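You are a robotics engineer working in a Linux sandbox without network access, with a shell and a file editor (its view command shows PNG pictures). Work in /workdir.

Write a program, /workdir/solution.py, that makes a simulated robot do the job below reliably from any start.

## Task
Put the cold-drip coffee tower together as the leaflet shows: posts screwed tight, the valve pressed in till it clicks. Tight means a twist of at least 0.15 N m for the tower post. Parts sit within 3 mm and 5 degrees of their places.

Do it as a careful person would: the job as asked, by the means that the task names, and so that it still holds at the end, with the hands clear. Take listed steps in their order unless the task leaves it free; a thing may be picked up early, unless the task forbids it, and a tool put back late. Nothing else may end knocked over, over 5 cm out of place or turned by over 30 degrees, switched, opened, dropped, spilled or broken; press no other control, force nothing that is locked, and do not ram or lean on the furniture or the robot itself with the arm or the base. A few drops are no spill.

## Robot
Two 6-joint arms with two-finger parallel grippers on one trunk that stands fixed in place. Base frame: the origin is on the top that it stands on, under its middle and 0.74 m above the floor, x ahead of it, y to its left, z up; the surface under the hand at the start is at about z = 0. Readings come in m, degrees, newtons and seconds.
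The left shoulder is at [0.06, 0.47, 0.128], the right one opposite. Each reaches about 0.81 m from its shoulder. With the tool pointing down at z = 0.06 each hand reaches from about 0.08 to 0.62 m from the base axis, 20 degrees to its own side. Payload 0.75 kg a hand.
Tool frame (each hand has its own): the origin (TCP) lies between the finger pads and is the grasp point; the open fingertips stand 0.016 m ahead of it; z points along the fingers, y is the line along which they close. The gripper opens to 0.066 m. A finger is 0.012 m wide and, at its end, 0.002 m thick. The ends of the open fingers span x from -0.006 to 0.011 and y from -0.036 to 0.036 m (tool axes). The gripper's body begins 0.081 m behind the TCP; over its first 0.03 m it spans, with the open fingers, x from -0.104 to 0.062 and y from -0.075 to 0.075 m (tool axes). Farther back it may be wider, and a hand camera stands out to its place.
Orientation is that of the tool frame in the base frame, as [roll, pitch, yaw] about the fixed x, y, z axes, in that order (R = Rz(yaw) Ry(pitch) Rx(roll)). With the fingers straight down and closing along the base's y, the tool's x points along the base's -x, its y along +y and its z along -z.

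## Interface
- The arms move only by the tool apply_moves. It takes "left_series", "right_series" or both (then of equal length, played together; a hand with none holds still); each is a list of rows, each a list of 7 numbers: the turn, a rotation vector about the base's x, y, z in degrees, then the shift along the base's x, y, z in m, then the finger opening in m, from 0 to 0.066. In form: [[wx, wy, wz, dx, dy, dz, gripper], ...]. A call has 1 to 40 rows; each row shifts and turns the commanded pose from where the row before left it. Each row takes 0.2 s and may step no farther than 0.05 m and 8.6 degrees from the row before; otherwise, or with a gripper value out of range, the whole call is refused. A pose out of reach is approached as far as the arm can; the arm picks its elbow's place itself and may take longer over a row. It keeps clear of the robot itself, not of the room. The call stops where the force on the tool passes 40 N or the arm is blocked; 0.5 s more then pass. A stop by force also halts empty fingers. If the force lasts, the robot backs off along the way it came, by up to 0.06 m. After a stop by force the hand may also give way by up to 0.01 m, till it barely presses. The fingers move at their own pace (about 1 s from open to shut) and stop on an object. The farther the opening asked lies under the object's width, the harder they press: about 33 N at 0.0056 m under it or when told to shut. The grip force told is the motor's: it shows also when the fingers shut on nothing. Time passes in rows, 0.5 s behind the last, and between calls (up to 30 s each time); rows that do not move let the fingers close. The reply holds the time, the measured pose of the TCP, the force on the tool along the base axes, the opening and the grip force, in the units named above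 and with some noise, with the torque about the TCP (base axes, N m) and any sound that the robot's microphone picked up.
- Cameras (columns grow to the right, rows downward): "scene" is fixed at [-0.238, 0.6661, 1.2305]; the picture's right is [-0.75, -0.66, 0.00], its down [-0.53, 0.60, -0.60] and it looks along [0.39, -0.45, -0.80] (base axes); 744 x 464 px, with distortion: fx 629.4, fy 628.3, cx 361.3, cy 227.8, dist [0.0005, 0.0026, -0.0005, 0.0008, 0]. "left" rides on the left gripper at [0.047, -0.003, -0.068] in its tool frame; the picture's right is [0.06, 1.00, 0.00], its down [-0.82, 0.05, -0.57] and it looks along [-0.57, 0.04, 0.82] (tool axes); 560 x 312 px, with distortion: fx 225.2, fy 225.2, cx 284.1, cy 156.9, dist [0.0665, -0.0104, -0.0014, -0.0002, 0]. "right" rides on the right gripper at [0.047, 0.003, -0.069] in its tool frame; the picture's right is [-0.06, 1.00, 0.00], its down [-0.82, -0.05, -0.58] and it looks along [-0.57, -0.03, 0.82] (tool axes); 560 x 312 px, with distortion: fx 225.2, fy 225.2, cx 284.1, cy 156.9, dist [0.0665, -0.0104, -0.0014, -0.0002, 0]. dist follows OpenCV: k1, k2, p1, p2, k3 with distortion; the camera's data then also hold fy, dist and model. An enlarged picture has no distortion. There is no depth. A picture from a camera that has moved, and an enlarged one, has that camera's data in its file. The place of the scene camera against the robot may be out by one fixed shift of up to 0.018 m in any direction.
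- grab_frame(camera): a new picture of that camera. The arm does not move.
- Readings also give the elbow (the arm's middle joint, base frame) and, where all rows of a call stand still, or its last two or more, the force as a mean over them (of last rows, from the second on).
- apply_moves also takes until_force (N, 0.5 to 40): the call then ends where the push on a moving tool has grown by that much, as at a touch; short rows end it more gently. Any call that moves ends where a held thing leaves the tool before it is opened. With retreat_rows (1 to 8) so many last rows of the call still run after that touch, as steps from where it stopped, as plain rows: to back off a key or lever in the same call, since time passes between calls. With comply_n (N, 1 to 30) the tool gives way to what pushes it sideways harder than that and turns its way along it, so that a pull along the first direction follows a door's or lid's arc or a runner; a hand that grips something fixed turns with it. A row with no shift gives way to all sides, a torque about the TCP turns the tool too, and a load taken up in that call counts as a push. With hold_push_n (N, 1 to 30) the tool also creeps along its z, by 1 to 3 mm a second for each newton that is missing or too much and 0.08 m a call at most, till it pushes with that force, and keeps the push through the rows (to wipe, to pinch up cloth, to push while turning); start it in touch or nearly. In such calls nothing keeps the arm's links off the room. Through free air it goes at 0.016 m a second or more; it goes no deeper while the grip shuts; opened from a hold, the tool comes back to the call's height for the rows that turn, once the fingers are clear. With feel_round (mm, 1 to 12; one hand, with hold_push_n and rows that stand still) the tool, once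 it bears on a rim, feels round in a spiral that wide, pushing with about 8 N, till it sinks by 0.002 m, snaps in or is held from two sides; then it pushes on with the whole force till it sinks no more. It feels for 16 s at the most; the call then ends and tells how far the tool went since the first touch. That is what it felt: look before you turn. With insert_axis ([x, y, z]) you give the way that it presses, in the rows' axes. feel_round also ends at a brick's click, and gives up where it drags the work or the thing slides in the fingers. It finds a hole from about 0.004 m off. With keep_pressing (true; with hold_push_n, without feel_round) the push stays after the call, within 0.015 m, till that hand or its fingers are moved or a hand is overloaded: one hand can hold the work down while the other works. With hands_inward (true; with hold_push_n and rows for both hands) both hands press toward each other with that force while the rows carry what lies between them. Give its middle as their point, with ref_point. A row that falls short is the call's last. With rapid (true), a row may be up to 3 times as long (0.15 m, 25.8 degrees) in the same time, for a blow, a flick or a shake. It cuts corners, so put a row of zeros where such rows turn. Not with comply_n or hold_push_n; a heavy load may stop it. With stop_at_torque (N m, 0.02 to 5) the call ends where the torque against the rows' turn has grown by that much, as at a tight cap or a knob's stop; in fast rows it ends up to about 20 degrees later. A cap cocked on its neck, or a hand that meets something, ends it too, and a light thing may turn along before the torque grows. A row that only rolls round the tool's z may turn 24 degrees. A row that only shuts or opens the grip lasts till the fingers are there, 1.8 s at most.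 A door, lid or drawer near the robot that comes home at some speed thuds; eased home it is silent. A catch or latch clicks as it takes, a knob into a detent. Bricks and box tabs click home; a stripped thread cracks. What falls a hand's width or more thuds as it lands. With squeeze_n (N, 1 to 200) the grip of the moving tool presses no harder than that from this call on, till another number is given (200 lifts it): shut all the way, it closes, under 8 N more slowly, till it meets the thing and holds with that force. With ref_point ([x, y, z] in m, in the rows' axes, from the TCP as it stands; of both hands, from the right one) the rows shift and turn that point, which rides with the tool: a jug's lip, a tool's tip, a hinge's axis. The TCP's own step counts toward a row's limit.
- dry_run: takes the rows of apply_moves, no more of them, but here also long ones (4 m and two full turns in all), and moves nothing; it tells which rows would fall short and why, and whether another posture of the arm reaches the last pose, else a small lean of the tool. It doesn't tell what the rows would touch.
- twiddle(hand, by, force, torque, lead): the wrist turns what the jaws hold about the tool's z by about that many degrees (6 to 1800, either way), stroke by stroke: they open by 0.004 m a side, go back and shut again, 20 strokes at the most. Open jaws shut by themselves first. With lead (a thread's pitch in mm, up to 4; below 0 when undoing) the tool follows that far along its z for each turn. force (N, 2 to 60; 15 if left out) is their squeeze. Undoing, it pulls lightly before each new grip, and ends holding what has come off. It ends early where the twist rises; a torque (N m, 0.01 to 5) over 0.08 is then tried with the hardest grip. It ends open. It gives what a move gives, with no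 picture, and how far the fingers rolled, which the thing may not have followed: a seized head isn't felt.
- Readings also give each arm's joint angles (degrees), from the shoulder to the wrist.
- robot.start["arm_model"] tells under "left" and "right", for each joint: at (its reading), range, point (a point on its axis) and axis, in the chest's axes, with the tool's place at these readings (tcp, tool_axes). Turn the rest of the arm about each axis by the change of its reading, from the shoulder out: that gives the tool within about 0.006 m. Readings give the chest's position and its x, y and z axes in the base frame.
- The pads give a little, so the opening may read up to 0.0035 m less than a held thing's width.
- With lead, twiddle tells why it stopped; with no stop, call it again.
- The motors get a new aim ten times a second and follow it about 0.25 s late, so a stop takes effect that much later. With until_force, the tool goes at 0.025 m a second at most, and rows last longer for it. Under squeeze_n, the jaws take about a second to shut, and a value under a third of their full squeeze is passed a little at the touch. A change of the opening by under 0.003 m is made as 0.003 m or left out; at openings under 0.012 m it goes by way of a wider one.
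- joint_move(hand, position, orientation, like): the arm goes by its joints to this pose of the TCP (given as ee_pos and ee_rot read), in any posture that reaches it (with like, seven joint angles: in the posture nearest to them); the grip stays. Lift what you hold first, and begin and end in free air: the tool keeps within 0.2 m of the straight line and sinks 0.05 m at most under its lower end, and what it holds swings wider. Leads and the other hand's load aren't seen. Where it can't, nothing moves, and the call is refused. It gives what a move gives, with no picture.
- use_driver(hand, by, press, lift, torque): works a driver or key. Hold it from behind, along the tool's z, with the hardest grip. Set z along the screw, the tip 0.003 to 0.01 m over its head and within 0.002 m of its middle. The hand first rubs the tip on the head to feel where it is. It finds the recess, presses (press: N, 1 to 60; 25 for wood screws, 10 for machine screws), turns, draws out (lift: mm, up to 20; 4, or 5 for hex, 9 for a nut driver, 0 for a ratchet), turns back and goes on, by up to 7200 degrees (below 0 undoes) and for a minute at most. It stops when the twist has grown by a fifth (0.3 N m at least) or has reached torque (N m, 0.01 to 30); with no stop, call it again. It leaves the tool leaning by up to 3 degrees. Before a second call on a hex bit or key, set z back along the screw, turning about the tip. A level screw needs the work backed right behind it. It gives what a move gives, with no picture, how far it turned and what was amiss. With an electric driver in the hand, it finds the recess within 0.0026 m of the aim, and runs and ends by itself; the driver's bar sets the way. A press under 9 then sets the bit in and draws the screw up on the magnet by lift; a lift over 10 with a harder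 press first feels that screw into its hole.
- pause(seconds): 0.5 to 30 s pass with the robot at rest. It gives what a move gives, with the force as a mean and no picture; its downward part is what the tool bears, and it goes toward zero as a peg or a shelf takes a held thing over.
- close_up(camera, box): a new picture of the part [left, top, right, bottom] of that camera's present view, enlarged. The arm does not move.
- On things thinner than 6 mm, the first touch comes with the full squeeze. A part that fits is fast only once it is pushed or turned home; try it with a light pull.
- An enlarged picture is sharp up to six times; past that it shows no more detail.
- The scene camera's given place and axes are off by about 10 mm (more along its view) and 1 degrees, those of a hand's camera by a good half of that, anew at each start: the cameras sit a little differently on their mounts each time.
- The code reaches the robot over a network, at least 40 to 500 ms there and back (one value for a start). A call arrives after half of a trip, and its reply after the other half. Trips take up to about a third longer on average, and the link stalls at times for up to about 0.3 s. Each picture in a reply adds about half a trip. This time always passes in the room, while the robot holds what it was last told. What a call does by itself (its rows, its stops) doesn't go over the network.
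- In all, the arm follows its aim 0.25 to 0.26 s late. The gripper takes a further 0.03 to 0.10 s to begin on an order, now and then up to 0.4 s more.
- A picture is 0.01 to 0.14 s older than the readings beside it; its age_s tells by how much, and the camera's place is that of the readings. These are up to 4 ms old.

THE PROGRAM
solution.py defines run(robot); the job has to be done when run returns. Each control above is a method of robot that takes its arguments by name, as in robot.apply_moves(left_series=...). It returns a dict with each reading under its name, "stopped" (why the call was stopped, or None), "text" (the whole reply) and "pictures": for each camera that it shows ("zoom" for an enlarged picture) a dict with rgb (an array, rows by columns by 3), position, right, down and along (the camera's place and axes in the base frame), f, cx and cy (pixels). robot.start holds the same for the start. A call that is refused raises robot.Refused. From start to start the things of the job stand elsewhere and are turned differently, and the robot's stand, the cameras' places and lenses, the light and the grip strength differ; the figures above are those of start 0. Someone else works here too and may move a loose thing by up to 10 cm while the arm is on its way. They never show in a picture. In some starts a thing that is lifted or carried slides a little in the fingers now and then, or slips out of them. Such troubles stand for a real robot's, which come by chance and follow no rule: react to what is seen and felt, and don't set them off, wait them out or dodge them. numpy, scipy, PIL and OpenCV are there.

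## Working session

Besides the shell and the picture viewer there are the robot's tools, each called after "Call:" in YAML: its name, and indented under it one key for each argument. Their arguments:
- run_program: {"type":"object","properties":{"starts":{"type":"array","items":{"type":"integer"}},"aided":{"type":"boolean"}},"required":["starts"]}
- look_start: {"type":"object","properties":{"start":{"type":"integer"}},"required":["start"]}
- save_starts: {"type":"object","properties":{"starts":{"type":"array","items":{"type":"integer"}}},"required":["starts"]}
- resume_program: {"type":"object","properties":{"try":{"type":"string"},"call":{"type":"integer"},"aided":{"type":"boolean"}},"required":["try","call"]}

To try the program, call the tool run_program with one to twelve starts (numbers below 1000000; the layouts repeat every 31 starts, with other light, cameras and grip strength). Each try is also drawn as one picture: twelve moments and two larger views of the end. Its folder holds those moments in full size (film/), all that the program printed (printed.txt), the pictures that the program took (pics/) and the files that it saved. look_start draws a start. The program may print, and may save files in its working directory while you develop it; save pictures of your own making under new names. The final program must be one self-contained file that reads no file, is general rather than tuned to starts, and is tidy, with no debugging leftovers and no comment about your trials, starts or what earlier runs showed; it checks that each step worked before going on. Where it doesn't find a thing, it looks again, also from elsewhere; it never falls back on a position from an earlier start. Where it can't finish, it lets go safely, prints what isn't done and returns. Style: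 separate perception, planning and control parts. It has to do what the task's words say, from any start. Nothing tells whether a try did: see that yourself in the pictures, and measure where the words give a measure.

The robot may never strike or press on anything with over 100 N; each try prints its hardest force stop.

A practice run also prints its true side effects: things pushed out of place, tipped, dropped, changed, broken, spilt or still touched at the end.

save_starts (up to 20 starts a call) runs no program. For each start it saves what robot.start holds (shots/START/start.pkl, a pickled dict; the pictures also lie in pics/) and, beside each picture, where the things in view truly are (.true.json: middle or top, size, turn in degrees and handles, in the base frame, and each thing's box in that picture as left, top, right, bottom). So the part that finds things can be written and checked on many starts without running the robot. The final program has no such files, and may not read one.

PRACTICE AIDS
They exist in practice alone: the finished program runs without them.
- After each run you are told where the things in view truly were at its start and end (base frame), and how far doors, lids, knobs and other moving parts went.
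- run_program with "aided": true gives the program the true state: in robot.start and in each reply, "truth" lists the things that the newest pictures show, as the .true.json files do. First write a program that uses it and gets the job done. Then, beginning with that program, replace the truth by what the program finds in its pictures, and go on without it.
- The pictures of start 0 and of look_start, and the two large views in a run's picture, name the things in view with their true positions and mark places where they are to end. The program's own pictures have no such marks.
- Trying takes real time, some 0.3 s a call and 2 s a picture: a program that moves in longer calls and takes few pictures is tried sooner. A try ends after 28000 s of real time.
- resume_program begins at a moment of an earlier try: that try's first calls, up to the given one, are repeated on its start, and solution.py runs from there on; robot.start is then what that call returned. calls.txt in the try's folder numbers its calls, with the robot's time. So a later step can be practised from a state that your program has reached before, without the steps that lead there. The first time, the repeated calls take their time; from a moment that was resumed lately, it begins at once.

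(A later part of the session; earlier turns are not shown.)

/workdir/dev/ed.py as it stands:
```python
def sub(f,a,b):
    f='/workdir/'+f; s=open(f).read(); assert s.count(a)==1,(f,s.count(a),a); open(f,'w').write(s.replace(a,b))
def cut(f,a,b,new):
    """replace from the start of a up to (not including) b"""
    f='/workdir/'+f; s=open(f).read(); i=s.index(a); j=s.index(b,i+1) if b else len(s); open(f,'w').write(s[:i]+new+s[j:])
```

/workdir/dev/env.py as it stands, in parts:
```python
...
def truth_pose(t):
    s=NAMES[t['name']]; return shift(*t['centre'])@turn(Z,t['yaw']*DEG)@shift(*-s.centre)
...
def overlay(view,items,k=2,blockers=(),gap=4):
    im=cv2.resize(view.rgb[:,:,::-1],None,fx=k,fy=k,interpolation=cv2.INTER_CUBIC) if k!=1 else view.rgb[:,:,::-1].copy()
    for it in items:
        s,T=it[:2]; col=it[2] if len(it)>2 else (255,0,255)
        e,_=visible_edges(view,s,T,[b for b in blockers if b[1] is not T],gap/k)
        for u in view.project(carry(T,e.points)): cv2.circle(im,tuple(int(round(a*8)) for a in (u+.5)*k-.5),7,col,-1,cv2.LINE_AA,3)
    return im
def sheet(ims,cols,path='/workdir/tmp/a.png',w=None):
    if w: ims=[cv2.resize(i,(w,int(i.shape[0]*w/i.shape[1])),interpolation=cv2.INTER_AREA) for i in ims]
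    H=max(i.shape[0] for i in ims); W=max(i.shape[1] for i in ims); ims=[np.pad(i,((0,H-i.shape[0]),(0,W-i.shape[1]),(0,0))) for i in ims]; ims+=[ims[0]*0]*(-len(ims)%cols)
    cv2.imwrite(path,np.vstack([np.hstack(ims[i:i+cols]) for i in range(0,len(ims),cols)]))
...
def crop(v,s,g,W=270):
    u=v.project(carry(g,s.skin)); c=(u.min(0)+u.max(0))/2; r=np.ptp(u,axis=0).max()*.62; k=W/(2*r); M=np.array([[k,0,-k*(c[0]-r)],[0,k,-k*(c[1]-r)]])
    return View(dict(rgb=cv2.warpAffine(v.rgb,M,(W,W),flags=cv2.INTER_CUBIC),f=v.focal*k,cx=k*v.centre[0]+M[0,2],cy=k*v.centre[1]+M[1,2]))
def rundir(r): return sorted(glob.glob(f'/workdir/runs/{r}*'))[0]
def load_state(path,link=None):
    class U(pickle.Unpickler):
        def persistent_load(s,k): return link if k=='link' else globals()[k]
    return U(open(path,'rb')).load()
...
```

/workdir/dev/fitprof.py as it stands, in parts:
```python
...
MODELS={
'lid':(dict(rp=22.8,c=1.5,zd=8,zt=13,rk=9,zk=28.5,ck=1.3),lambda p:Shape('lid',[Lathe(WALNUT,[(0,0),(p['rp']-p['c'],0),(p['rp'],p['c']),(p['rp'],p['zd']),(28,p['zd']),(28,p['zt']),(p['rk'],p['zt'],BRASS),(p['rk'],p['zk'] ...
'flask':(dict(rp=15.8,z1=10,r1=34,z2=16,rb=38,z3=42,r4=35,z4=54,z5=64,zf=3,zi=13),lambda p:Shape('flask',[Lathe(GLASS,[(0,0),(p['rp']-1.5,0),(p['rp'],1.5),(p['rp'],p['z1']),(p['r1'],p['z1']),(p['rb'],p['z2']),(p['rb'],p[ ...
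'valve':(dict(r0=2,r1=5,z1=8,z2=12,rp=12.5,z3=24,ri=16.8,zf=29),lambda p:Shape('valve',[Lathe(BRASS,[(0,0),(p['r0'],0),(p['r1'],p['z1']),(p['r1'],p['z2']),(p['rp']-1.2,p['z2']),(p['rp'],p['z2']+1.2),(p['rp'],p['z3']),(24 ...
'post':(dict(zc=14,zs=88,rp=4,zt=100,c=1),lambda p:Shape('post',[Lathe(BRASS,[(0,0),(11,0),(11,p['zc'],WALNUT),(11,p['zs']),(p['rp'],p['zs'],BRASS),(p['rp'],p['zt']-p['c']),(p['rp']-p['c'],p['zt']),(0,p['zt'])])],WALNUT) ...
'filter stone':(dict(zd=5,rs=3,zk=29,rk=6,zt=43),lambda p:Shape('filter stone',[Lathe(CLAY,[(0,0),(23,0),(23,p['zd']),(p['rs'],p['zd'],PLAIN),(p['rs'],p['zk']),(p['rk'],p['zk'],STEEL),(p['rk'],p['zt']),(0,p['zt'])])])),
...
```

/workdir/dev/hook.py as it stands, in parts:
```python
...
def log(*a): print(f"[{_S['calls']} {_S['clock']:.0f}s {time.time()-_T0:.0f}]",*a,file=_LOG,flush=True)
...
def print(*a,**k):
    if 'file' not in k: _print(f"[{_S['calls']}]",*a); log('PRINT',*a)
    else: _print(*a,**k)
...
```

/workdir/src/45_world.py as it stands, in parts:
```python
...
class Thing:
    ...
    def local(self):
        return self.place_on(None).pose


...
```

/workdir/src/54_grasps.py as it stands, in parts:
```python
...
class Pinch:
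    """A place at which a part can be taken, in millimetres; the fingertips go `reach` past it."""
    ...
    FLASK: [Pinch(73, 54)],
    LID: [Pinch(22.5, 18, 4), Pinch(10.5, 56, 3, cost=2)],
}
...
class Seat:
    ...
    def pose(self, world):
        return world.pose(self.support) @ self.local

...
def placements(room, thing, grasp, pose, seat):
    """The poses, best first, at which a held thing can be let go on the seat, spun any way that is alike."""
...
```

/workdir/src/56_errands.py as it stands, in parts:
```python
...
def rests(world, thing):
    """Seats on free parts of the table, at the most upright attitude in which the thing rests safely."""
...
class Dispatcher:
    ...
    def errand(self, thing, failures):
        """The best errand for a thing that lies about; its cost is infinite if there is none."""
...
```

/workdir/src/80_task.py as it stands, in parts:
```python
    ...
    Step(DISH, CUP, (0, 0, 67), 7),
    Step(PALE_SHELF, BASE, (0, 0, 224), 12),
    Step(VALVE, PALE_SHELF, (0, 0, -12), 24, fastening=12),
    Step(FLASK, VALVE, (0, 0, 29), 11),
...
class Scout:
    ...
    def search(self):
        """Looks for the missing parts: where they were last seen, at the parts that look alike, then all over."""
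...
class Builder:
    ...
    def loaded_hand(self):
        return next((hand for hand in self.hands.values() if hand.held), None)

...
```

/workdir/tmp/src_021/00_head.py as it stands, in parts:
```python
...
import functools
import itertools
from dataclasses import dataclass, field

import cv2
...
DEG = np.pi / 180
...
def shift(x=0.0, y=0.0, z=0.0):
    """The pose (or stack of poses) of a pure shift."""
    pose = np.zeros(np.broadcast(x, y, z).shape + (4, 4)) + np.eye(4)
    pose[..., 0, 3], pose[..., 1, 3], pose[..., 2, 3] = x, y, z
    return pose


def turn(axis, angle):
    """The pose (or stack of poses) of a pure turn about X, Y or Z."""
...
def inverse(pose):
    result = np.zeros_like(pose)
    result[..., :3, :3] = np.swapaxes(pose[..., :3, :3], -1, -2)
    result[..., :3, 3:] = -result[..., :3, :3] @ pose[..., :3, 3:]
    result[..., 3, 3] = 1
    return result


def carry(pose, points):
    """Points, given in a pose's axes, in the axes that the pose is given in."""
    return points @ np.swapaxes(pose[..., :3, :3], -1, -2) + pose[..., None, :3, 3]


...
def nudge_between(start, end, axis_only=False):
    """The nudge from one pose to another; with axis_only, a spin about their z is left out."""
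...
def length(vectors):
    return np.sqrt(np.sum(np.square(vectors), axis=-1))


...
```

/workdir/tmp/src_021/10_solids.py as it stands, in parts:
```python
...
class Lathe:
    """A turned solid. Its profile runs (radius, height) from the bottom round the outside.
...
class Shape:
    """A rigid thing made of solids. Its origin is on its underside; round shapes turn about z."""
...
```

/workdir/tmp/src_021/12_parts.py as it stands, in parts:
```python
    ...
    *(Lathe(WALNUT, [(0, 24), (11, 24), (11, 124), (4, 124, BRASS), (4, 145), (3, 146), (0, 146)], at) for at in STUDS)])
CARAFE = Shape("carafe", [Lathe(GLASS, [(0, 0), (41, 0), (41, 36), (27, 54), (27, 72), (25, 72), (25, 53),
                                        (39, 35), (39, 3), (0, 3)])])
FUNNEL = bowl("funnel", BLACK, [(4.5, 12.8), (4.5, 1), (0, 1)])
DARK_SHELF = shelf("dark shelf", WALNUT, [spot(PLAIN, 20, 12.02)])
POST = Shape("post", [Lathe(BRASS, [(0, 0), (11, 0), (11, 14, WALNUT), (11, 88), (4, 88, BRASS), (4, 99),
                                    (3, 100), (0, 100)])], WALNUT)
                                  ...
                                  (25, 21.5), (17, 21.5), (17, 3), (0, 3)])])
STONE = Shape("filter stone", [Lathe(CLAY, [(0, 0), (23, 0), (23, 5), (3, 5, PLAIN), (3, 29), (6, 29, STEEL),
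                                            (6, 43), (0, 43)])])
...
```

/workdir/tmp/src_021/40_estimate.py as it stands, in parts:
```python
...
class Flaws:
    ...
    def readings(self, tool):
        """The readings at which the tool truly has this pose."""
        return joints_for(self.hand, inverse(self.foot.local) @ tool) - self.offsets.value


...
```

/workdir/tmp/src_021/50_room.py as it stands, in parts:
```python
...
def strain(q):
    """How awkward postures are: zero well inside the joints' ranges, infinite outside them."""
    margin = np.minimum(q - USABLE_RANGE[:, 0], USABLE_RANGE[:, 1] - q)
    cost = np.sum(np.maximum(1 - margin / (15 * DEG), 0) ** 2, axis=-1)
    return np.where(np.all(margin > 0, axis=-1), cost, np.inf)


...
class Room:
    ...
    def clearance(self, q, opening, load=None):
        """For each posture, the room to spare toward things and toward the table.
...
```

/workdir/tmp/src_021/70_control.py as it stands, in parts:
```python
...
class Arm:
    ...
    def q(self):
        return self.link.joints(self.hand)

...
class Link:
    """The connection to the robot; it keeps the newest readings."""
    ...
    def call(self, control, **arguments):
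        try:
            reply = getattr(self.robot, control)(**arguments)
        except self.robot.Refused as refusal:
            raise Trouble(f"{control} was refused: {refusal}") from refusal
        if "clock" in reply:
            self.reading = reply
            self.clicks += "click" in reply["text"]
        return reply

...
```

```bash
cd /workdir && python3 - <<'EOF'
s=open('dev/fitprof.py').read()
s=s.replace("}\nruns=","""}
MODELS['lid']=(dict(r0=20,rp=22.3,c=3,zd=8,zt=13,rk=9,zk=29,ck=1.3,e=.8),lambda p:Shape('lid',[Lathe(WALNUT,[(0,0),(p['r0'],0),(p['rp'],p['c']),(p['rp'],p['zd']),(28,p['zd']),(28,p['zt']-p['e']),(28-p['e'],p['zt']),(p['rk'],p['zt'],BRASS),(p['rk'],p['zk']-p['ck']),(p['rk']-p['ck'],p['zk']),(0,p['zk'])])]))
MODELS['flask']=(dict(rp=15.8,z1=11,r1=34,z2=16,r2=38,rb=38.5,z3=42,r4=36.5,z4=53,r5=32,z5=60,z6=65,zf=3,zi=13,ri=13.5),lambda p:Shape('flask',[Lathe(GLASS,[(0,0),(p['rp']-1.5,0),(p['rp'],1.5),(p['rp'],p['z1']),(p['r1'],p['z1']),(p['r2'],p['z2']),(p['rb'],p['z3']),(p['r4'],p['z4']),(p['r5'],p['z5']),(27,p['z6']),(27,80),(25,80),(25,p['z6']-1),(p['r4']-2,p['z4']-1),(p['rb']-2,p['z3']),(p['r2']-2,p['z2']+1),(p['r1']-1,p['zi']),(p['ri'],p['zi']),(p['ri'],p['zf']),(0,p['zf'])])]))
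MODELS['carafe']=(dict(r0=39.5,z0=2,rb=41,z1=35,r2=36,z2=46,z3=57,zf=5,ri=39),lambda p:Shape('carafe',[Lathe(GLASS,[(0,0),(p['r0'],0),(p['rb'],p['z0']),(p['rb'],p['z1']),(p['r2'],p['z2']),(27,p['z3']),(27,72),(25,72),(25,p['z3']-1),(p['ri'],p['z1']),(p['ri'],p['zf']),(0,p['zf'])])]))
runs=""")
s+='''    s=mk(par); ims=[]
    for view,T,b in obs[::max(1,len(obs)//6)][:6]:
        v=crop(view,s,T,370); ims.append(overlay(v,[(s,T)],1,b,7))
    sheet(ims,4,f'/workdir/tmp/fit_{name[:4]}.png')
'''
s=s.replace("len(obs)//6)][:6]","len(obs)//4)][:4]")
open('dev/fitprof.py','w').write(s)
EOF
(python3 dev/fitprof.py 022_start0,022_start13,019_start13,021_start0 lid carafe > tmp/o1 2>&1 &  python3 dev/fitprof.py 022_start0,022_start13,019_start0,021_start13 flask > tmp/o2 2>&1; wait); cat tmp/o1 tmp/o2; python3 -c "
import cv2,numpy as np
cv2.imwrite('tmp/a.png',np.vstack([cv2.imread(f'tmp/fit_{n}.png') for n in ('lid','flas','cara')]))"
```

```text
lid 17 0.647 -> 0.776 {'r0': 20, 'rp': 23.3, 'c': 3, 'zd': 8, 'zt': 12.5, 'rk': 9, 'zk': 31.5, 'ck': 1.3, 'e': 0.8} 20s
carafe 38 0.687 -> 0.775 {'r0': 41.0, 'z0': 2, 'rb': 41, 'z1': 38.0, 'r2': 36, 'z2': 46, 'z3': 57, 'zf': 5, 'ri': 39} 50s
flask 22 0.809 -> 0.857 {'rp': 15.8, 'z1': 12.5, 'r1': 34, 'z2': 16, 'r2': 38, 'rb': 38.5, 'z3': 43.5, 'r4': 36.5, 'z4': 54, 'r5': 32, 'z5': 58.5, 'z6': 65, 'zf': 1.5, 'zi': 13, 'ri': 13.5} 57s
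```

View /workdir/tmp/a.png

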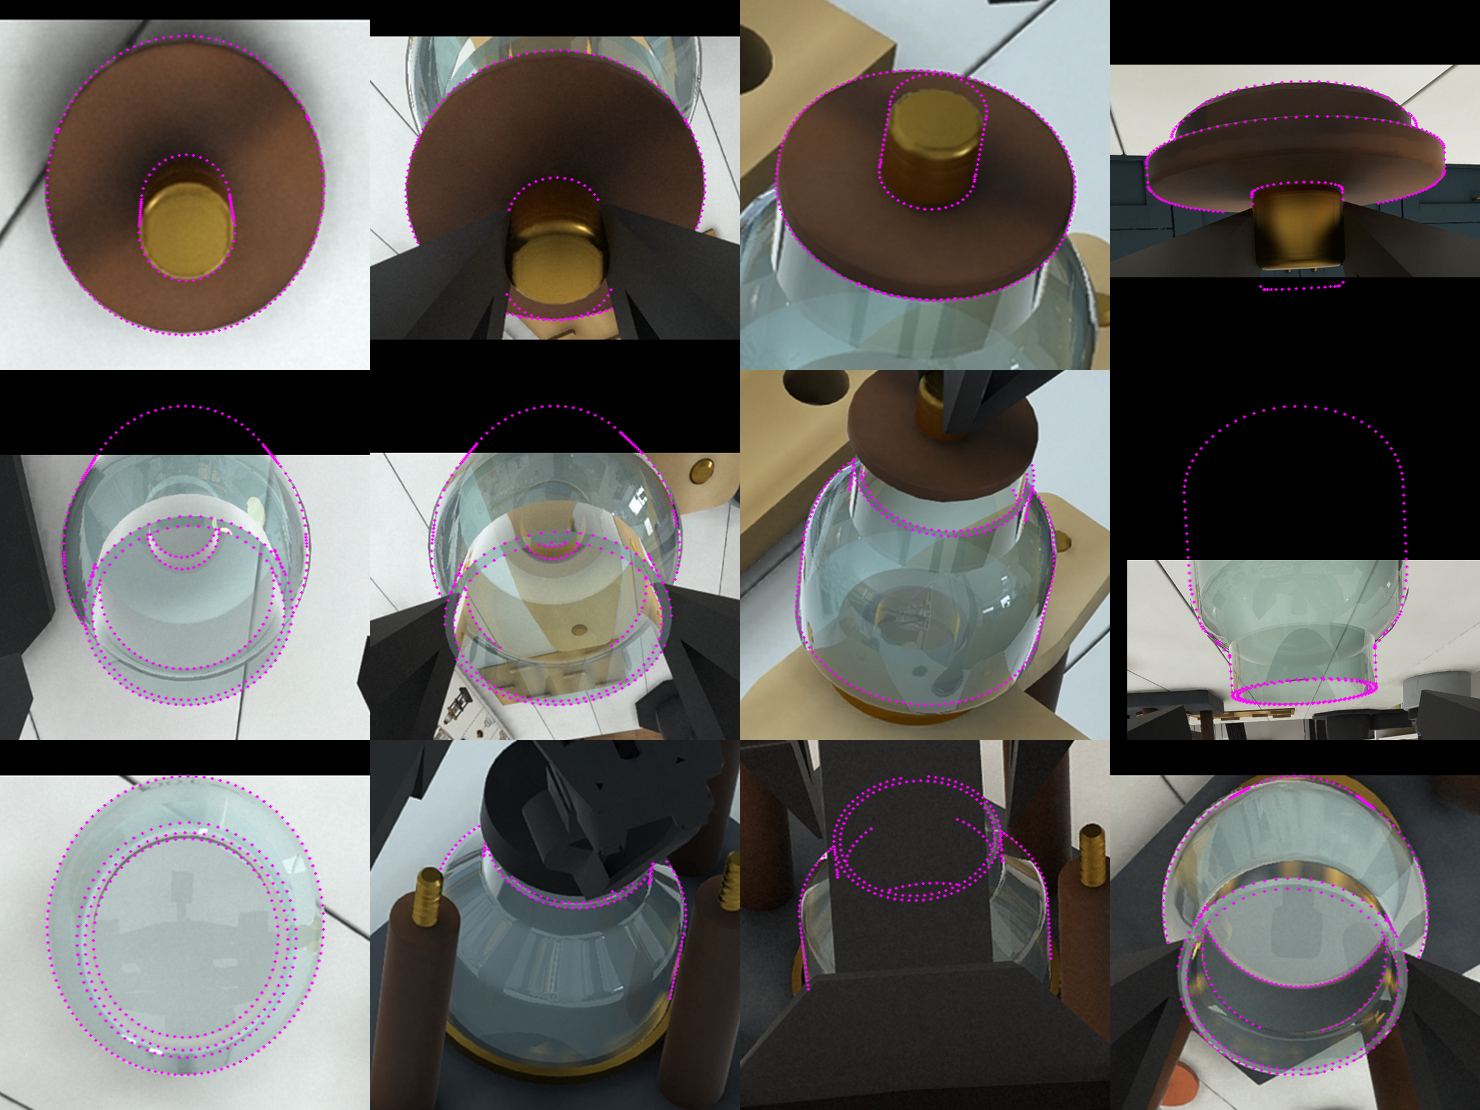

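```bash
cd /workdir && cat > tmp/e.py <<'EOF'
exec(open('dev/ed.py').read())
cut('src/12_parts.py','CARAFE = ','FUNNEL = ','''CARAFE = Shape("carafe", [Lathe(GLASS, [(0, 0), (41, 0), (41, 37.5), (27, 57), (27, 72), (25, 72), (25, 56),
                                        (39, 37), (39, 5), (0, 5)])])
''')
sub('src/12_parts.py','(11, 88), (4, 88, BRASS)','(11, 86), (4, 86, BRASS)')
sub('src/12_parts.py','''(3, 29), (6, 29, STEEL),''','''(3, 30), (6, 30, STEEL),''')
cut('src/12_parts.py','FLASK = ',None,'''FLASK = Shape("flask", [Lathe(GLASS, [(0, 0), (14.3, 0), (15.8, 1.5), (15.8, 11.5), (34, 11.5), (38, 16), (38.4, 43.5),
                                      (36.5, 53.5), (32, 59), (27, 64.5), (27, 80), (25, 80), (25, 64), (34.5, 52.5),
                                      (36.4, 43.5), (36, 17), (33, 13), (13.5, 13), (13.5, 2), (0, 2)])])
LID = Shape("lid", [Lathe(WALNUT, [(0, 0), (20, 0), (22.8, 3), (22.8, 8), (28, 8), (28, 12.2), (27.2, 13),
                                   (9, 13, BRASS), (9, 27.2), (7.7, 28.5), (0, 28.5)])])


''')
sub('src/80_task.py','(0, 0, 224), 12)','(0, 0, 222), 14)')
sub('src/80_task.py','24, fastening=12)','24, fastening=3)')
sub('src/54_grasps.py','Pinch(22.5, 18, 4)','Pinch(23, 18, 4)')
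sub('src/70_control.py','''self.clicks += "click" in reply["text"]''','''self.clicks += bool(re.search("heard:.*(snap|click)", reply["text"]))''')
sub('src/00_head.py','import itertools\n','import itertools\nimport re\n')
EOF
python3 tmp/e.py; cat >> dev/env.py <<'EOF'
def state_at(r,call):
    """builder saved at a call, with a link that holds the first reading from then on"""
    P=pickle.load(open(rundir(r)+'/pics.pkl','rb')); k=min(n for n in P if n>=call)
    link=Link.__new__(Link); link.reading=P[k]['reading']; link.clicks=0
    return load_state(f'{rundir(r)}/state_{call}.pkl',link)
EOF
cat > tmp/t.py <<'EOF'
exec(open('/workdir/dev/env.py').read())
b=state_at('022_start13',682); w=b.world; h=b.loaded_hand(); t=h.held; seat=b.errand.seat
e=nudge_between(inverse(h.grasp.tool)@shift(*h.grasp.point),t.local@shift(*h.grasp.point),True); print(h.name,h.grasp.lean,e[:3]*1000,e[3:]/DEG)
room=h.room(); print(len(placements(room,t,h.grasp,seat.pose(w),seat)))
tools=seat.pose(w)@turn(Z,np.arange(0,360,5)*DEG)@inverse(t.local); q=room.flaws.readings(tools); ok=np.isfinite(strain(q)); th,tb=room.clearance(q[ok],h.grasp.release); print(np.arange(0,360,5)[ok],th*1000,strain(q[ok]))
b=state_at('022_start13',945); w=b.world; h=b.loaded_hand(); t=h.held
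e=nudge_between(inverse(h.grasp.tool)@shift(*h.grasp.point),t.local@shift(*h.grasp.point),True); print(h.name,h.grasp.lean,e[:3]*1000,e[3:]/DEG)
room=h.room()
for r in rests(w,t):
    tools=r.local@turn(Z,np.arange(0,360,15)*DEG)@inverse(t.local); q=room.flaws.readings(tools); ok=np.isfinite(strain(q))
    if ok.any(): th,tb=room.clearance(q[ok],h.grasp.release); print(r.local[:2,3],ok.sum(),th.max()*1000,tb.max()*1000)
EOF
python3 tmp/t.py
```

```text
right 50 [ 0.35 -0.09  0.75] [ 0.05  1.74 -0.05]
1
[195 200 205 210 215 220 225 230 235 240 245 250 255 260 265 270 275] [ -5.17  -4.59  -5.07  -7.3  -11.1   -8.38  -5.97  -7.98  -7.98  -5.48  -7.16  -2.34   1.22   0.27   0.72  -0.08   0.15] [0.29 0.   0.   0.   0.   0.   0.   0.   0.   0.   0.   0.   0.   0.   0.   0.   0.33]
right 60 [ 0.17  0.06 -3.63] [-0.23 -0.15  0.4 ]
[0.27 0.  ] 12 40.0 -0.7070299905197102
[ 0.29 -0.1 ] 16 40.0 -0.7070299905196546
[0.27 0.1 ] 9 40.0 -0.70702999051962
[ 0.17 -0.02] 16 40.0 -0.7070299905196339
[0.17 0.08] 11 40.0 -0.7070299905196408
[ 0.19 -0.12] 19 40.0 -0.7070299905195991
[ 0.31 -0.2 ] 19 40.0 -0.7070299905196339
[0.21 0.18] 6 40.0 -0.7070299905196339
[ 0.21 -0.22] 18 40.0 -0.7070299905196963
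[ 0.31 -0.3 ] 17 40.0 -0.7070299905196858
```

```bash
cd /workdir && f=runs/022_start13/log.txt; sed -n '/STATE step 11/,/STATE step 12/p' $f | grep -v "glide touch" | head -24 | cut -c1-210; sed -n '868,873p' runs/022_start13/calls.txt | cut -c1-500; sed -n '/STATE press/,/STATE step 11/p' $f | grep -E "glide|REPLY" | awk 'NR%2==1' | cut -c1-130
```

```text
[863 1494s 1340] STATE step 11 flask
[863 1494s 1340]   errand 5.0 right 60 direct
[864 1500s 1343]       travel left [ 15. -52. 150.   0.  45.   0.] err [-0.5 -0.3 -1.5]
[864 1500s 1343]   take right flask 73 (0, 0) lean 60 yaw 315
[865 1501s 1343]       grip 66.0 -> 65.69999999999999 0.0
[866 1507s 1346]       travel right [ 99.2  -5.  136.6 -36.9  98.4 150. ] err [ 4.1 -5.5  4.1]
[867 1507s 1347]    shot right f510 0.2s flask:Y 0.91/0.70/2, lid:Y 0.59/0.84/5 | err[ 5.3 -4.7  0. ] tilt 0.0/0
[867 1507s 1347]    fingers True 0.64 1
[868 1510s 1349]       glide  [ 0.7 -0.6 -0.4] [ 0.3 -0.2 -0.4] F [-1.3, 1.6, 3.1] T [-0.1, -0.06, -0.11] z 102.3
[869 1511s 1349]       glide  [ 0.3 -0.2 -0. ] [-0.  -0.1  0. ] F [1.7, -1.5, -3.8] T [0.13, 0.06, 0.14] z 102.7
[870 1511s 1350]    shot right f512 0.3s flask:Y 0.82/0.75/4, lid:N 0.39/1.00 | err[ 7.3 -5.4  0. ] tilt 0.0/0
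[871 1513s 1351]       glide  [-0.6 -0.2  0.5] [ 0.1  0.1 -0.2] F [-0.5, 0.6, 2.3] T [-0.14, 0.02, -0.11] z 88.7
[872 1515s 1352] PRINT flask: a pose was out of reach
[872 1515s 1352] STATE recover
[873 1516s 1353]       grip 0 -> 0.0 23.7
[874 1518s 1354]       glide  [-1.5 -1.5 -1.5] [-0.4 -0.   0.2] F [0.7, -0.4, -4.8] T [0.12, 0.02, 0.12] z 134.3
[875 1524s 1356]       travel right [-15. -52. 150.   0.  45.   0.] err [ 4.4 -0.3  5.3]
[879 1524s 1360]    shot scene f1313 1.0s base:Y 0.82/0.57/4, dark s:Y 0.77/0.47/1, pale s:Y 0.95/0.85/1, post:Y 0.87/0.42/6, post:Y 0.88/0.50/1, filter:Y 0.56/0.80/8, valve:Y 0.95/0.92/3, funnel:Y 0.88/0.34/1,
[879 1524s 1361]   errand 5.3 right 60 direct
[879 1524s 1361]   take right flask 73 (0, 0) lean 60 yaw 90
[880 1527s 1362]       grip 66.0 -> 65.69999999999999 0.0
[881 1532s 1364]       travel right [ -46.3   -2.7  133.4   31.6   99.1 -151.4] err [-1.5  2.5 -0.4]
[882 1532s 1365]    shot right f510 0.2s flask:Y 0.94/0.73/2, base:Y 0.87/0.52/7, dark s:Y 0.92/0.36/11 | err[ 4.5  0.2 -0. ] tilt 0.0/0
[882 1532s 1365]    fingers True 0.79 2
868 1510.0 s apply_moves
869 1511.0 s apply_moves
870 1511.2 s close_up
871 1513.4 s apply_moves
872 1514.7 s apply_moves
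873 1515.9 s apply_moves
[826 1422s 1199]       glide  [2.3 0.4 0.3] [-0.4 -0.2 -0.3] F [7.6, -7.4, 4.0] T [0.05, 0.12, -0.03] z 269.3
[828 1425s 1200]       glide  [-1.5  0.2 -0.2] [0.2 0.2 0.3] F [-3.5, 3.6, -2.8] T [-0.09, 0.01, 0.04] z 268.9
[830 1427s 1202]       glide  [-0.1  0.2 -0.4] [0.  0.1 0.3] F [-4.6, 4.1, -2.1] T [0.09, 0.02, -0.02] z 268.7
[832 1429s 1203]       glide touch [ 0.5 -0.2  1.8] [-0.1 -0.2 -0.1] F [7.2, -6.8, 3.8] T [0.14, 0.07, -0.01] z 262.8
[834 1431s 1206]       glide touch [-0.  -0.9  4.2] [-0.4 -0.4 -0.4] F [6.4, -8.3, 4.4] T [0.11, 0.11, 0.01] z 261.2
[836 1434s 1213]       glide touch [ 1.6 -2.   7.7] [-0.9 -0.9 -0.2] F [0.7, -0.1, 11.9] T [0.01, 0.03, -0.03] z 260.7
[838 1437s 1219]       glide touch [ 1.8 -2.3 11.6] [-1.2 -1.3 -0.3] F [3.2, -2.9, 17.3] T [0.09, 0.14, 0.02] z 260.6
[840 1441s 1226]       glide touch [ 1.8 -2.3 15.6] [-1.8 -1.6  0. ] F [4.9, -5.7, 17.2] T [0.1, 0.12, -0.02] z 260.6
[842 1445s 1236]       glide touch [ 1.4 -1.9 19.5] [-2.  -2.  -0.2] F [5.4, -3.9, 19.7] T [0.13, 0.01, 0.01] z 260.5
[844 1449s 1246]       glide touch [ 1.  -2.  22.5] [-2.1 -2.3 -0.4] F [3.8, -4.4, 20.8] T [0.15, 0.06, 0.02] z 260.5
[846 1454s 1257]       glide touch [ 1.2 -1.9 24. ] [-2.3 -2.3 -0.1] F [1.6, -1.1, 18.8] T [-0.11, -0.16, 0.0] z 260.0
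[847 1457s 1263]       glide touch [ 1.3 -1.5 25.4] [-2.7 -2.2 -0.2] F [3.5, -4.5, 21.9] T [0.08, 0.08, -0.04] z 259.5
[849 1462s 1273]       glide touch [ 1.  -1.6 28.4] [-2.7 -2.8 -0.2] F [-1.2, -0.2, 17.2] T [-0.11, -0.18, 0.01] z 259.4
[851 1467s 1284]       glide touch [ 1.1 -1.4 31.4] [-3.1 -3.1 -0.2] F [6.0, -4.6, 24.2] T [-0.01, -0.05, 0.02] z 259.4
[853 1472s 1295]       glide touch [ 1.  -1.5 34.3] [-3.  -3.3 -0.3] F [4.2, -3.5, 27.4] T [0.17, 0.11, -0.02] z 259.3
[855 1478s 1306]       glide touch [ 1.2 -1.5 36.3] [-3.4 -3.4 -0.3] F [0.6, -0.9, 23.5] T [-0.11, -0.14, -0.03] z 259.3
[857 1483s 1318]       glide touch [ 1.3 -1.5 38.2] [-3.6 -3.3 -0.2] F [-2.7, 1.8, 23.7] T [0.01, 0.0, 0.04] z 259.3
[859 1489s 1329]       glide touch [ 1.5 -1.9 40.3] [-3.7 -4.  -0.4] F [1.7, -1.7, 25.4] T [-0.02, -0.03, -0.06] z 259.3
[861 1494s 1338]       glide  [ 1.8  1.1 -0.3] [-0.1  0.2  0. ] F [-6.9, 6.3, -4.9] T [-0.09, -0.09, 0.03] z 298.9
```

```bash
cd /workdir && awk '/STATE screw/{n++} n==2' runs/022_start13/log.txt | sed -n '1,/CHECK/p' | tail -24 | cut -c1-170; awk '/STATE screw/{n++} n==3' runs/022_start0/log.txt | sed -n '1,/CHECK/p' | tail -26 | cut -c1-170; cat > tmp/t.py <<'EOF'
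exec(open('/workdir/dev/env.py').read())
for r,a,b in (('022_start13',364,373),('022_start0',396,404)):
    for x in pickle.load(open(rundir(r)+'/rec.pkl','rb')):
        if a<=x['call']<=b: print(x['call'],(x['aim']-x['q'])/DEG,x['opening'],x['gf'],x['torque'])
EOF
python3 tmp/t.py
```

```text
[358 648s 540]       swing -110 twist 0.008 base [(0.446, 0.068, -174.0)] F [2.5, -3.2, 0.4] off [-0.2  0.1 73.1]
[359 650s 543]       swing -110 twist 0.039 base [(0.446, 0.068, -174.0)] F [0.0, -0.9, -1.0] off [-0.4  0.4 72.7]
[360 651s 544]       grip 36.0 -> 36.4 0.0
[361 656s 546]       swing 330 twist 0.003 base [(0.446, 0.068, -174.0)] F [2.1, -2.5, 0.9] off [-0.5  0.6 71.4]
[362 656s 546]    shot left f467 0.1s post:Y 0.81/0.92/2, dark s:? 0.86/0.15 | err[ 5.3 -2.2 -1.4] tilt 0.1/0
[363 657s 547]       glide  [-0.7  0.9 -1.2] [-0.   0.   0.1] F [7.3, -9.0, 3.5] T [0.06, 0.03, 0.02] z 215.4
[364 658s 548]       glide  [ 0.3 -0.6 -1.6] [0.1 0.  0.1] F [-7.1, 8.1, -4.4] T [-0.11, -0.11, 0.0] z 215.0
[365 659s 549]       grip 0 -> 20.400000000000002 33.2
[366 660s 551]       swing -28 twist 0.061 base [(0.446, 0.068, -174.0)] F [-2.0, 1.2, -1.3] off [ 0.2 -0.5 72.6]
[367 662s 553] MOVED tower post [374.  72. 188.] -> [373.  74. 186.] tilt 0 yaw -107.0
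[367 662s 553]       swing -28 twist 0.043 base [(0.446, 0.068, -174.0)] F [-4.8, 6.6, -6.0] off [-0.  -0.  72.5]
[368 663s 555]       swing -28 twist 0.083 base [(0.446, 0.068, -174.0)] F [-7.6, 8.4, -8.8] off [-0.2  0.4 72.4]
[369 664s 557]       swing -28 twist 0.117 base [(0.446, 0.068, -174.0)] F [-4.3, 4.6, -2.1] off [ 0.1  0.4 72.5]
[370 666s 559]       swing -28 twist 0.165 base [(0.446, 0.068, -174.0)] F [-6.8, 7.9, -7.6] off [ 0.1  0.3 72.9]
[371 667s 561]       swing -28 twist 0.305 base [(0.446, 0.068, -174.0)] F [4.9, -8.5, 7.8] off [ 0.5 -0.6 73.2]
[372 668s 562]       swing -6 twist 0.254 base [(0.446, 0.068, -174.0)] F [2.4, -5.6, 4.5] off [ 0.6 -0.9 73.2]
[373 670s 565]       grip 36.0 -> 35.5 0.0
[374 671s 565]       swing 9 twist 0.023 base [(0.446, 0.068, -174.0)] F [3.9, -5.4, 3.9] off [ 0.7 -0.4 76.8]
[375 674s 566]       glide  [-0.6  0.2  0.6] [-0.  -0.   0.1] F [7.4, -7.1, 4.1] T [0.11, 0.09, -0.04] z 217.1
[376 676s 567]       glide  [-0.  -0.3  0.8] [0.2 0.1 0. ] F [-5.4, 7.7, -4.2] T [-0.09, -0.08, -0.01] z 262.2
[377 676s 568]    shot left f618 0.2s post:Y 0.82/0.90/2, base:? 0.76/0.08, dark s:Y 0.81/0.45/10, funnel:? 0.85/0.15, carafe:? 0.89/0.08 | err[ 5.7 -3.2 -2.2] tilt 0.4/0
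[378 676s 569]    shot scene f3718 0.1s base:? 0.86/0.10, dark s:Y 0.75/0.38/9, post:Y 0.87/0.45/5, funnel:Y 0.87/0.34/4, sprink:Y 0.90/0.46/2, carafe:? 0.87/0.07 | err[ 
[378 676s 569]    takes True [ 0.  -0.4 -7.1] [-0.3 -0.2 -0. ] drop 0
[378 676s 569]   CHECK post True [ 0.  -0.4 -7.1] [-0.3 -0.2 -0. ]
[392 700s 575] MOVED coffee carafe [198. -84.  60.] -> [195. -84.  60.] tilt 0 yaw -40.0
[392 700s 575] MOVED carafe funnel [198. -85.  99.] -> [195. -85.  99.] tilt 0 yaw -162.0
[392 700s 575]       swing -110 twist 0.030 base [(0.182, -0.082, 86.0)] F [0.4, 0.7, -0.9] off [-1.5 -0.6 72.7]
[393 701s 576]       grip 36.0 -> 35.5 0.1
[394 705s 578]       swing 330 twist -0.019 base [(0.182, -0.082, 86.0)] F [-0.3, 2.1, 0.9] off [-1.8  0.  72.7]
[395 705s 579]    shot right f450 0.1s post:Y 0.84/0.92/4, dark s:? 0.90/0.14 | err[ 0.7 -3.9 -0.4] tilt 0.3/0
[396 707s 580]       glide  [-0.7 -0.4 -0.6] [-0.  -0.1  0.2] F [2.6, 8.1, 2.7] T [-0.12, 0.09, -0.02] z 217.0
[397 708s 580]       glide  [-0.7 -0.3 -0.7] [-0.  -0.1 -0.1] F [-1.1, -5.6, -2.4] T [0.09, -0.03, 0.0] z 216.9
[398 709s 581]       glide  [ 0.3 -0.2 -0.1] [ 0.1  0.2 -0.1] F [-0.7, -6.3, -3.4] T [0.08, -0.04, -0.02] z 217.5
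[399 710s 582]       grip 0 -> 20.5 32.8
[400 712s 584]       swing -28 twist 0.051 base [(0.182, -0.082, 86.0)] F [-0.2, -1.6, -2.9] off [-0.7  0.1 73.9]
[401 713s 586] MOVED coffee tower base [184. -82.  73.] -> [181. -82.  73.] tilt 0 yaw 86.0
[401 713s 586]       swing -28 twist 0.037 base [(0.181, -0.082, 86.0)] F [-2.0, -1.7, -0.8] off [-1.3  0.4 74. ]
[402 715s 588] MOVED tower post [135. -79. 188.] -> [133. -80. 186.] tilt 0 yaw 9.0
[402 715s 588]       swing -28 twist 0.030 base [(0.181, -0.083, 86.0)] F [-2.0, -1.3, -3.1] off [-1.5  0.5 73.9]
[403 716s 590] MOVED dark tower shelf [172. -81. 130.] -> [169. -82. 130.] tilt 0 yaw 87.0
[403 716s 590]       swing -28 twist 0.313 base [(0.181, -0.083, 87.0)] F [-1.3, -2.4, -1.2] off [-1.1  0.6 74. ]
[404 717s 592]       swing -6 twist 0.196 base [(0.181, -0.083, 87.0)] F [0.5, 1.1, 0.1] off [-1.   0.6 74.1]
[405 718s 593]       grip 36.0 -> 35.5 0.0
[406 720s 594]       swing -47 twist 0.030 base [(0.181, -0.083, 87.0)] F [0.0, -0.2, -0.5] off [-1.2  1.2 74.3]
[407 721s 595]       glide  [-0.3  0.9  0.6] [0.4 0.4 0.3] F [-1.1, -4.7, -1.6] T [0.0, 0.04, 0.03] z 218.2
[408 724s 596]       glide  [ 0.   0.5 -0.3] [ 0.1 -0.  -0. ] F [-0.9, -6.9, -3.9] T [0.16, -0.02, 0.02] z 262.9
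[409 724s 597]    shot right f720 0.1s post:Y 0.75/0.92/1, dark s:? 0.75/0.23 | err[ 0.1 -2.6 -1.2] tilt 0.0/0
[410 724s 598]    shot scene f3722 0.2s post:Y 0.83/0.91/16, base:Y 0.76/0.26/4, dark s:Y 0.68/0.63/2, post:Y 0.71/0.90/3, post:Y 0.78/0.25/0, funnel:? 0.85/0.13, carafe:
[410 724s 598]    takes True [ 0.2 -0.6 -5.6] [-0.2 -0.1  0. ] drop 0
[410 724s 598]   CHECK post True [ 0.2 -0.6 -5.6] [-0.2 -0.1  0. ]
364 [ 0.07 -0.56 -0.54  0.02  0.36  0.18] 0.0364 0.1 [-0.11, -0.11, 0.0]
365 [ 0.08 -1.85  0.1   0.03 -0.05  0.04] 0.0204 33.2 [0.14, 0.19, -0.03]
366 [ 0.07 -1.66 -0.22  0.04  0.23  0.53] 0.0204 32.8 [-0.2, -0.31, 0.07]
367 [ 0.07 -1.71 -0.16  0.01  0.04  0.33] 0.0204 33.4 [-0.14, -0.3, 0.05]
368 [ 0.01 -1.98  0.29  0.12 -0.49  0.3 ] 0.0204 33.4 [-0.19, -0.26, 0.09]
369 [ 0.02 -2.01  0.36  0.02 -0.5   1.  ] 0.0204 33.1 [-0.12, -0.07, 0.12]
370 [-0.   -2.1   0.59  0.11 -0.67  0.8 ] 0.0204 33.2 [-0.18, -0.12, 0.17]
371 [ 0.01 -2.1   0.66  0.13 -0.46  1.3 ] 0.0204 32.6 [0.16, 0.12, 0.3]
372 [ 0.05 -2.    0.48  0.07 -0.23  1.03] 0.0206 33.0 [0.06, 0.15, 0.25]
373 [ 0.1  -1.86  0.82 -0.07 -0.74  0.06] 0.0355 0.0 [-0.09, -0.13, 0.01]
396 [ 0.07 -2.32  0.22  0.1  -0.03  0.47] 0.0355 0.0 [-0.12, 0.09, -0.02]
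397 [-0.29 -0.43 -0.72  0.31  0.24  0.16] 0.0355 0.1 [0.09, -0.03, 0.0]
398 [-0.04 -0.38 -0.75  0.04  0.29  0.15] 0.0355 0.1 [0.08, -0.04, -0.02]
399 [-0.03 -1.42 -0.13 -0.02 -0.05  0.29] 0.0205 32.8 [-0.08, 0.06, -0.03]
400 [-0.07 -1.41 -0.17 -0.02  0.03  0.66] 0.0205 32.7 [0.13, -0.1, 0.05]
401 [-0.14 -1.42 -0.14 -0.07  0.05  1.  ] 0.0205 32.3 [0.0, -0.13, 0.04]
402 [-0.15 -1.46 -0.1  -0.12  0.    0.69] 0.0204 33.1 [0.08, -0.08, 0.03]
403 [-0.08 -1.5  -0.03 -0.14 -0.03  1.64] 0.0205 32.8 [0.19, -0.04, 0.31]
404 [ 0.04 -1.47 -0.05 -0.35  0.    1.77] 0.0205 33.4 [-0.1, -0.08, 0.2]
```

```bash
cd /workdir && cat > dev/tturn.py <<'EOF'
exec(open('/workdir/dev/env.py').read())
import re
for r in sys.argv[1:]:
  for d in sorted(glob.glob(f'/workdir/runs/{r}*')):
    P=pickle.load(open(d+'/pics.pkl','rb')); L=open(d+'/log.txt').read().split('\n'); out=[]
    num=lambda l:int(re.match(r'\[(\d+) ',l)[1]) if re.match(r'\[(\d+) ',l) else 0
    def yaw(n,pos=None):
        T=P[n]['truth']; b=[t for t in T if t['name']=='coffee tower base']; ps=[t for t in T if t['name']=='tower post' and t['centre'][2]>.15]
        if not ps or not b: return None
        B=truth_pose(b[0]); loc=lambda t:carry(inverse(B),np.array([t['centre']]))[0,:2]
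        p=max(ps,key=lambda t:t['centre'][2]) if pos is None else min(ps,key=lambda t:length(loc(t)-pos))
        if pos is not None and length(loc(p)-pos)>.02: return None
        return p['yaw']-b[0]['yaw'],loc(p)
    for i,l in enumerate(L):
        if 'STATE screw' not in l: continue
        j=max(k for k in range(i) if 'swing -30' in L[k]); n0=max(n for n in P if n<num(L[j])); y0=yaw(n0)
        e=next((k for k in range(i+1,len(L)) if 'STATE step' in L[k]),len(L)-1); end=num(L[e]) or max(P)
        sw=[(float(x.split()[4]),float(x.split()[6])) for x in L[i:e] if ' swing -' in x]
        if not y0: out.append('?'); continue
        ys=[y for n in P if n>=end-1 and (y:=yaw(n,y0[1]))]
        if not ys: out.append('?'); continue
        f=lambda y:(y0[0]-y[0]+180)%360-180
        lean=[x for x in L[i:e] if '  screw ' in x]; lean=lean[0].split('lean')[1].split()[0] if lean else '?'
        out.append(f"lean {lean}: over {f(ys[0]):.0f}/{np.mean([f(y) for y in ys]):.1f} peak {max(t for a,t in sw[-12:]):.2f}")
    print(d.split('/')[-1],' | '.join(out))
EOF
python3 dev/tturn.py 022
```

```text
022_start0 lean 0: over 4/3.8 peak 0.25 | lean 0: over 4/3.9 peak 0.29 | lean 0: over 5/5.0 peak 0.31
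022_start13 lean 45: over 7/6.3 peak 0.16 | lean 0: over 4/4.1 peak 0.30 | lean 45: over 5/5.0 peak 0.23
```

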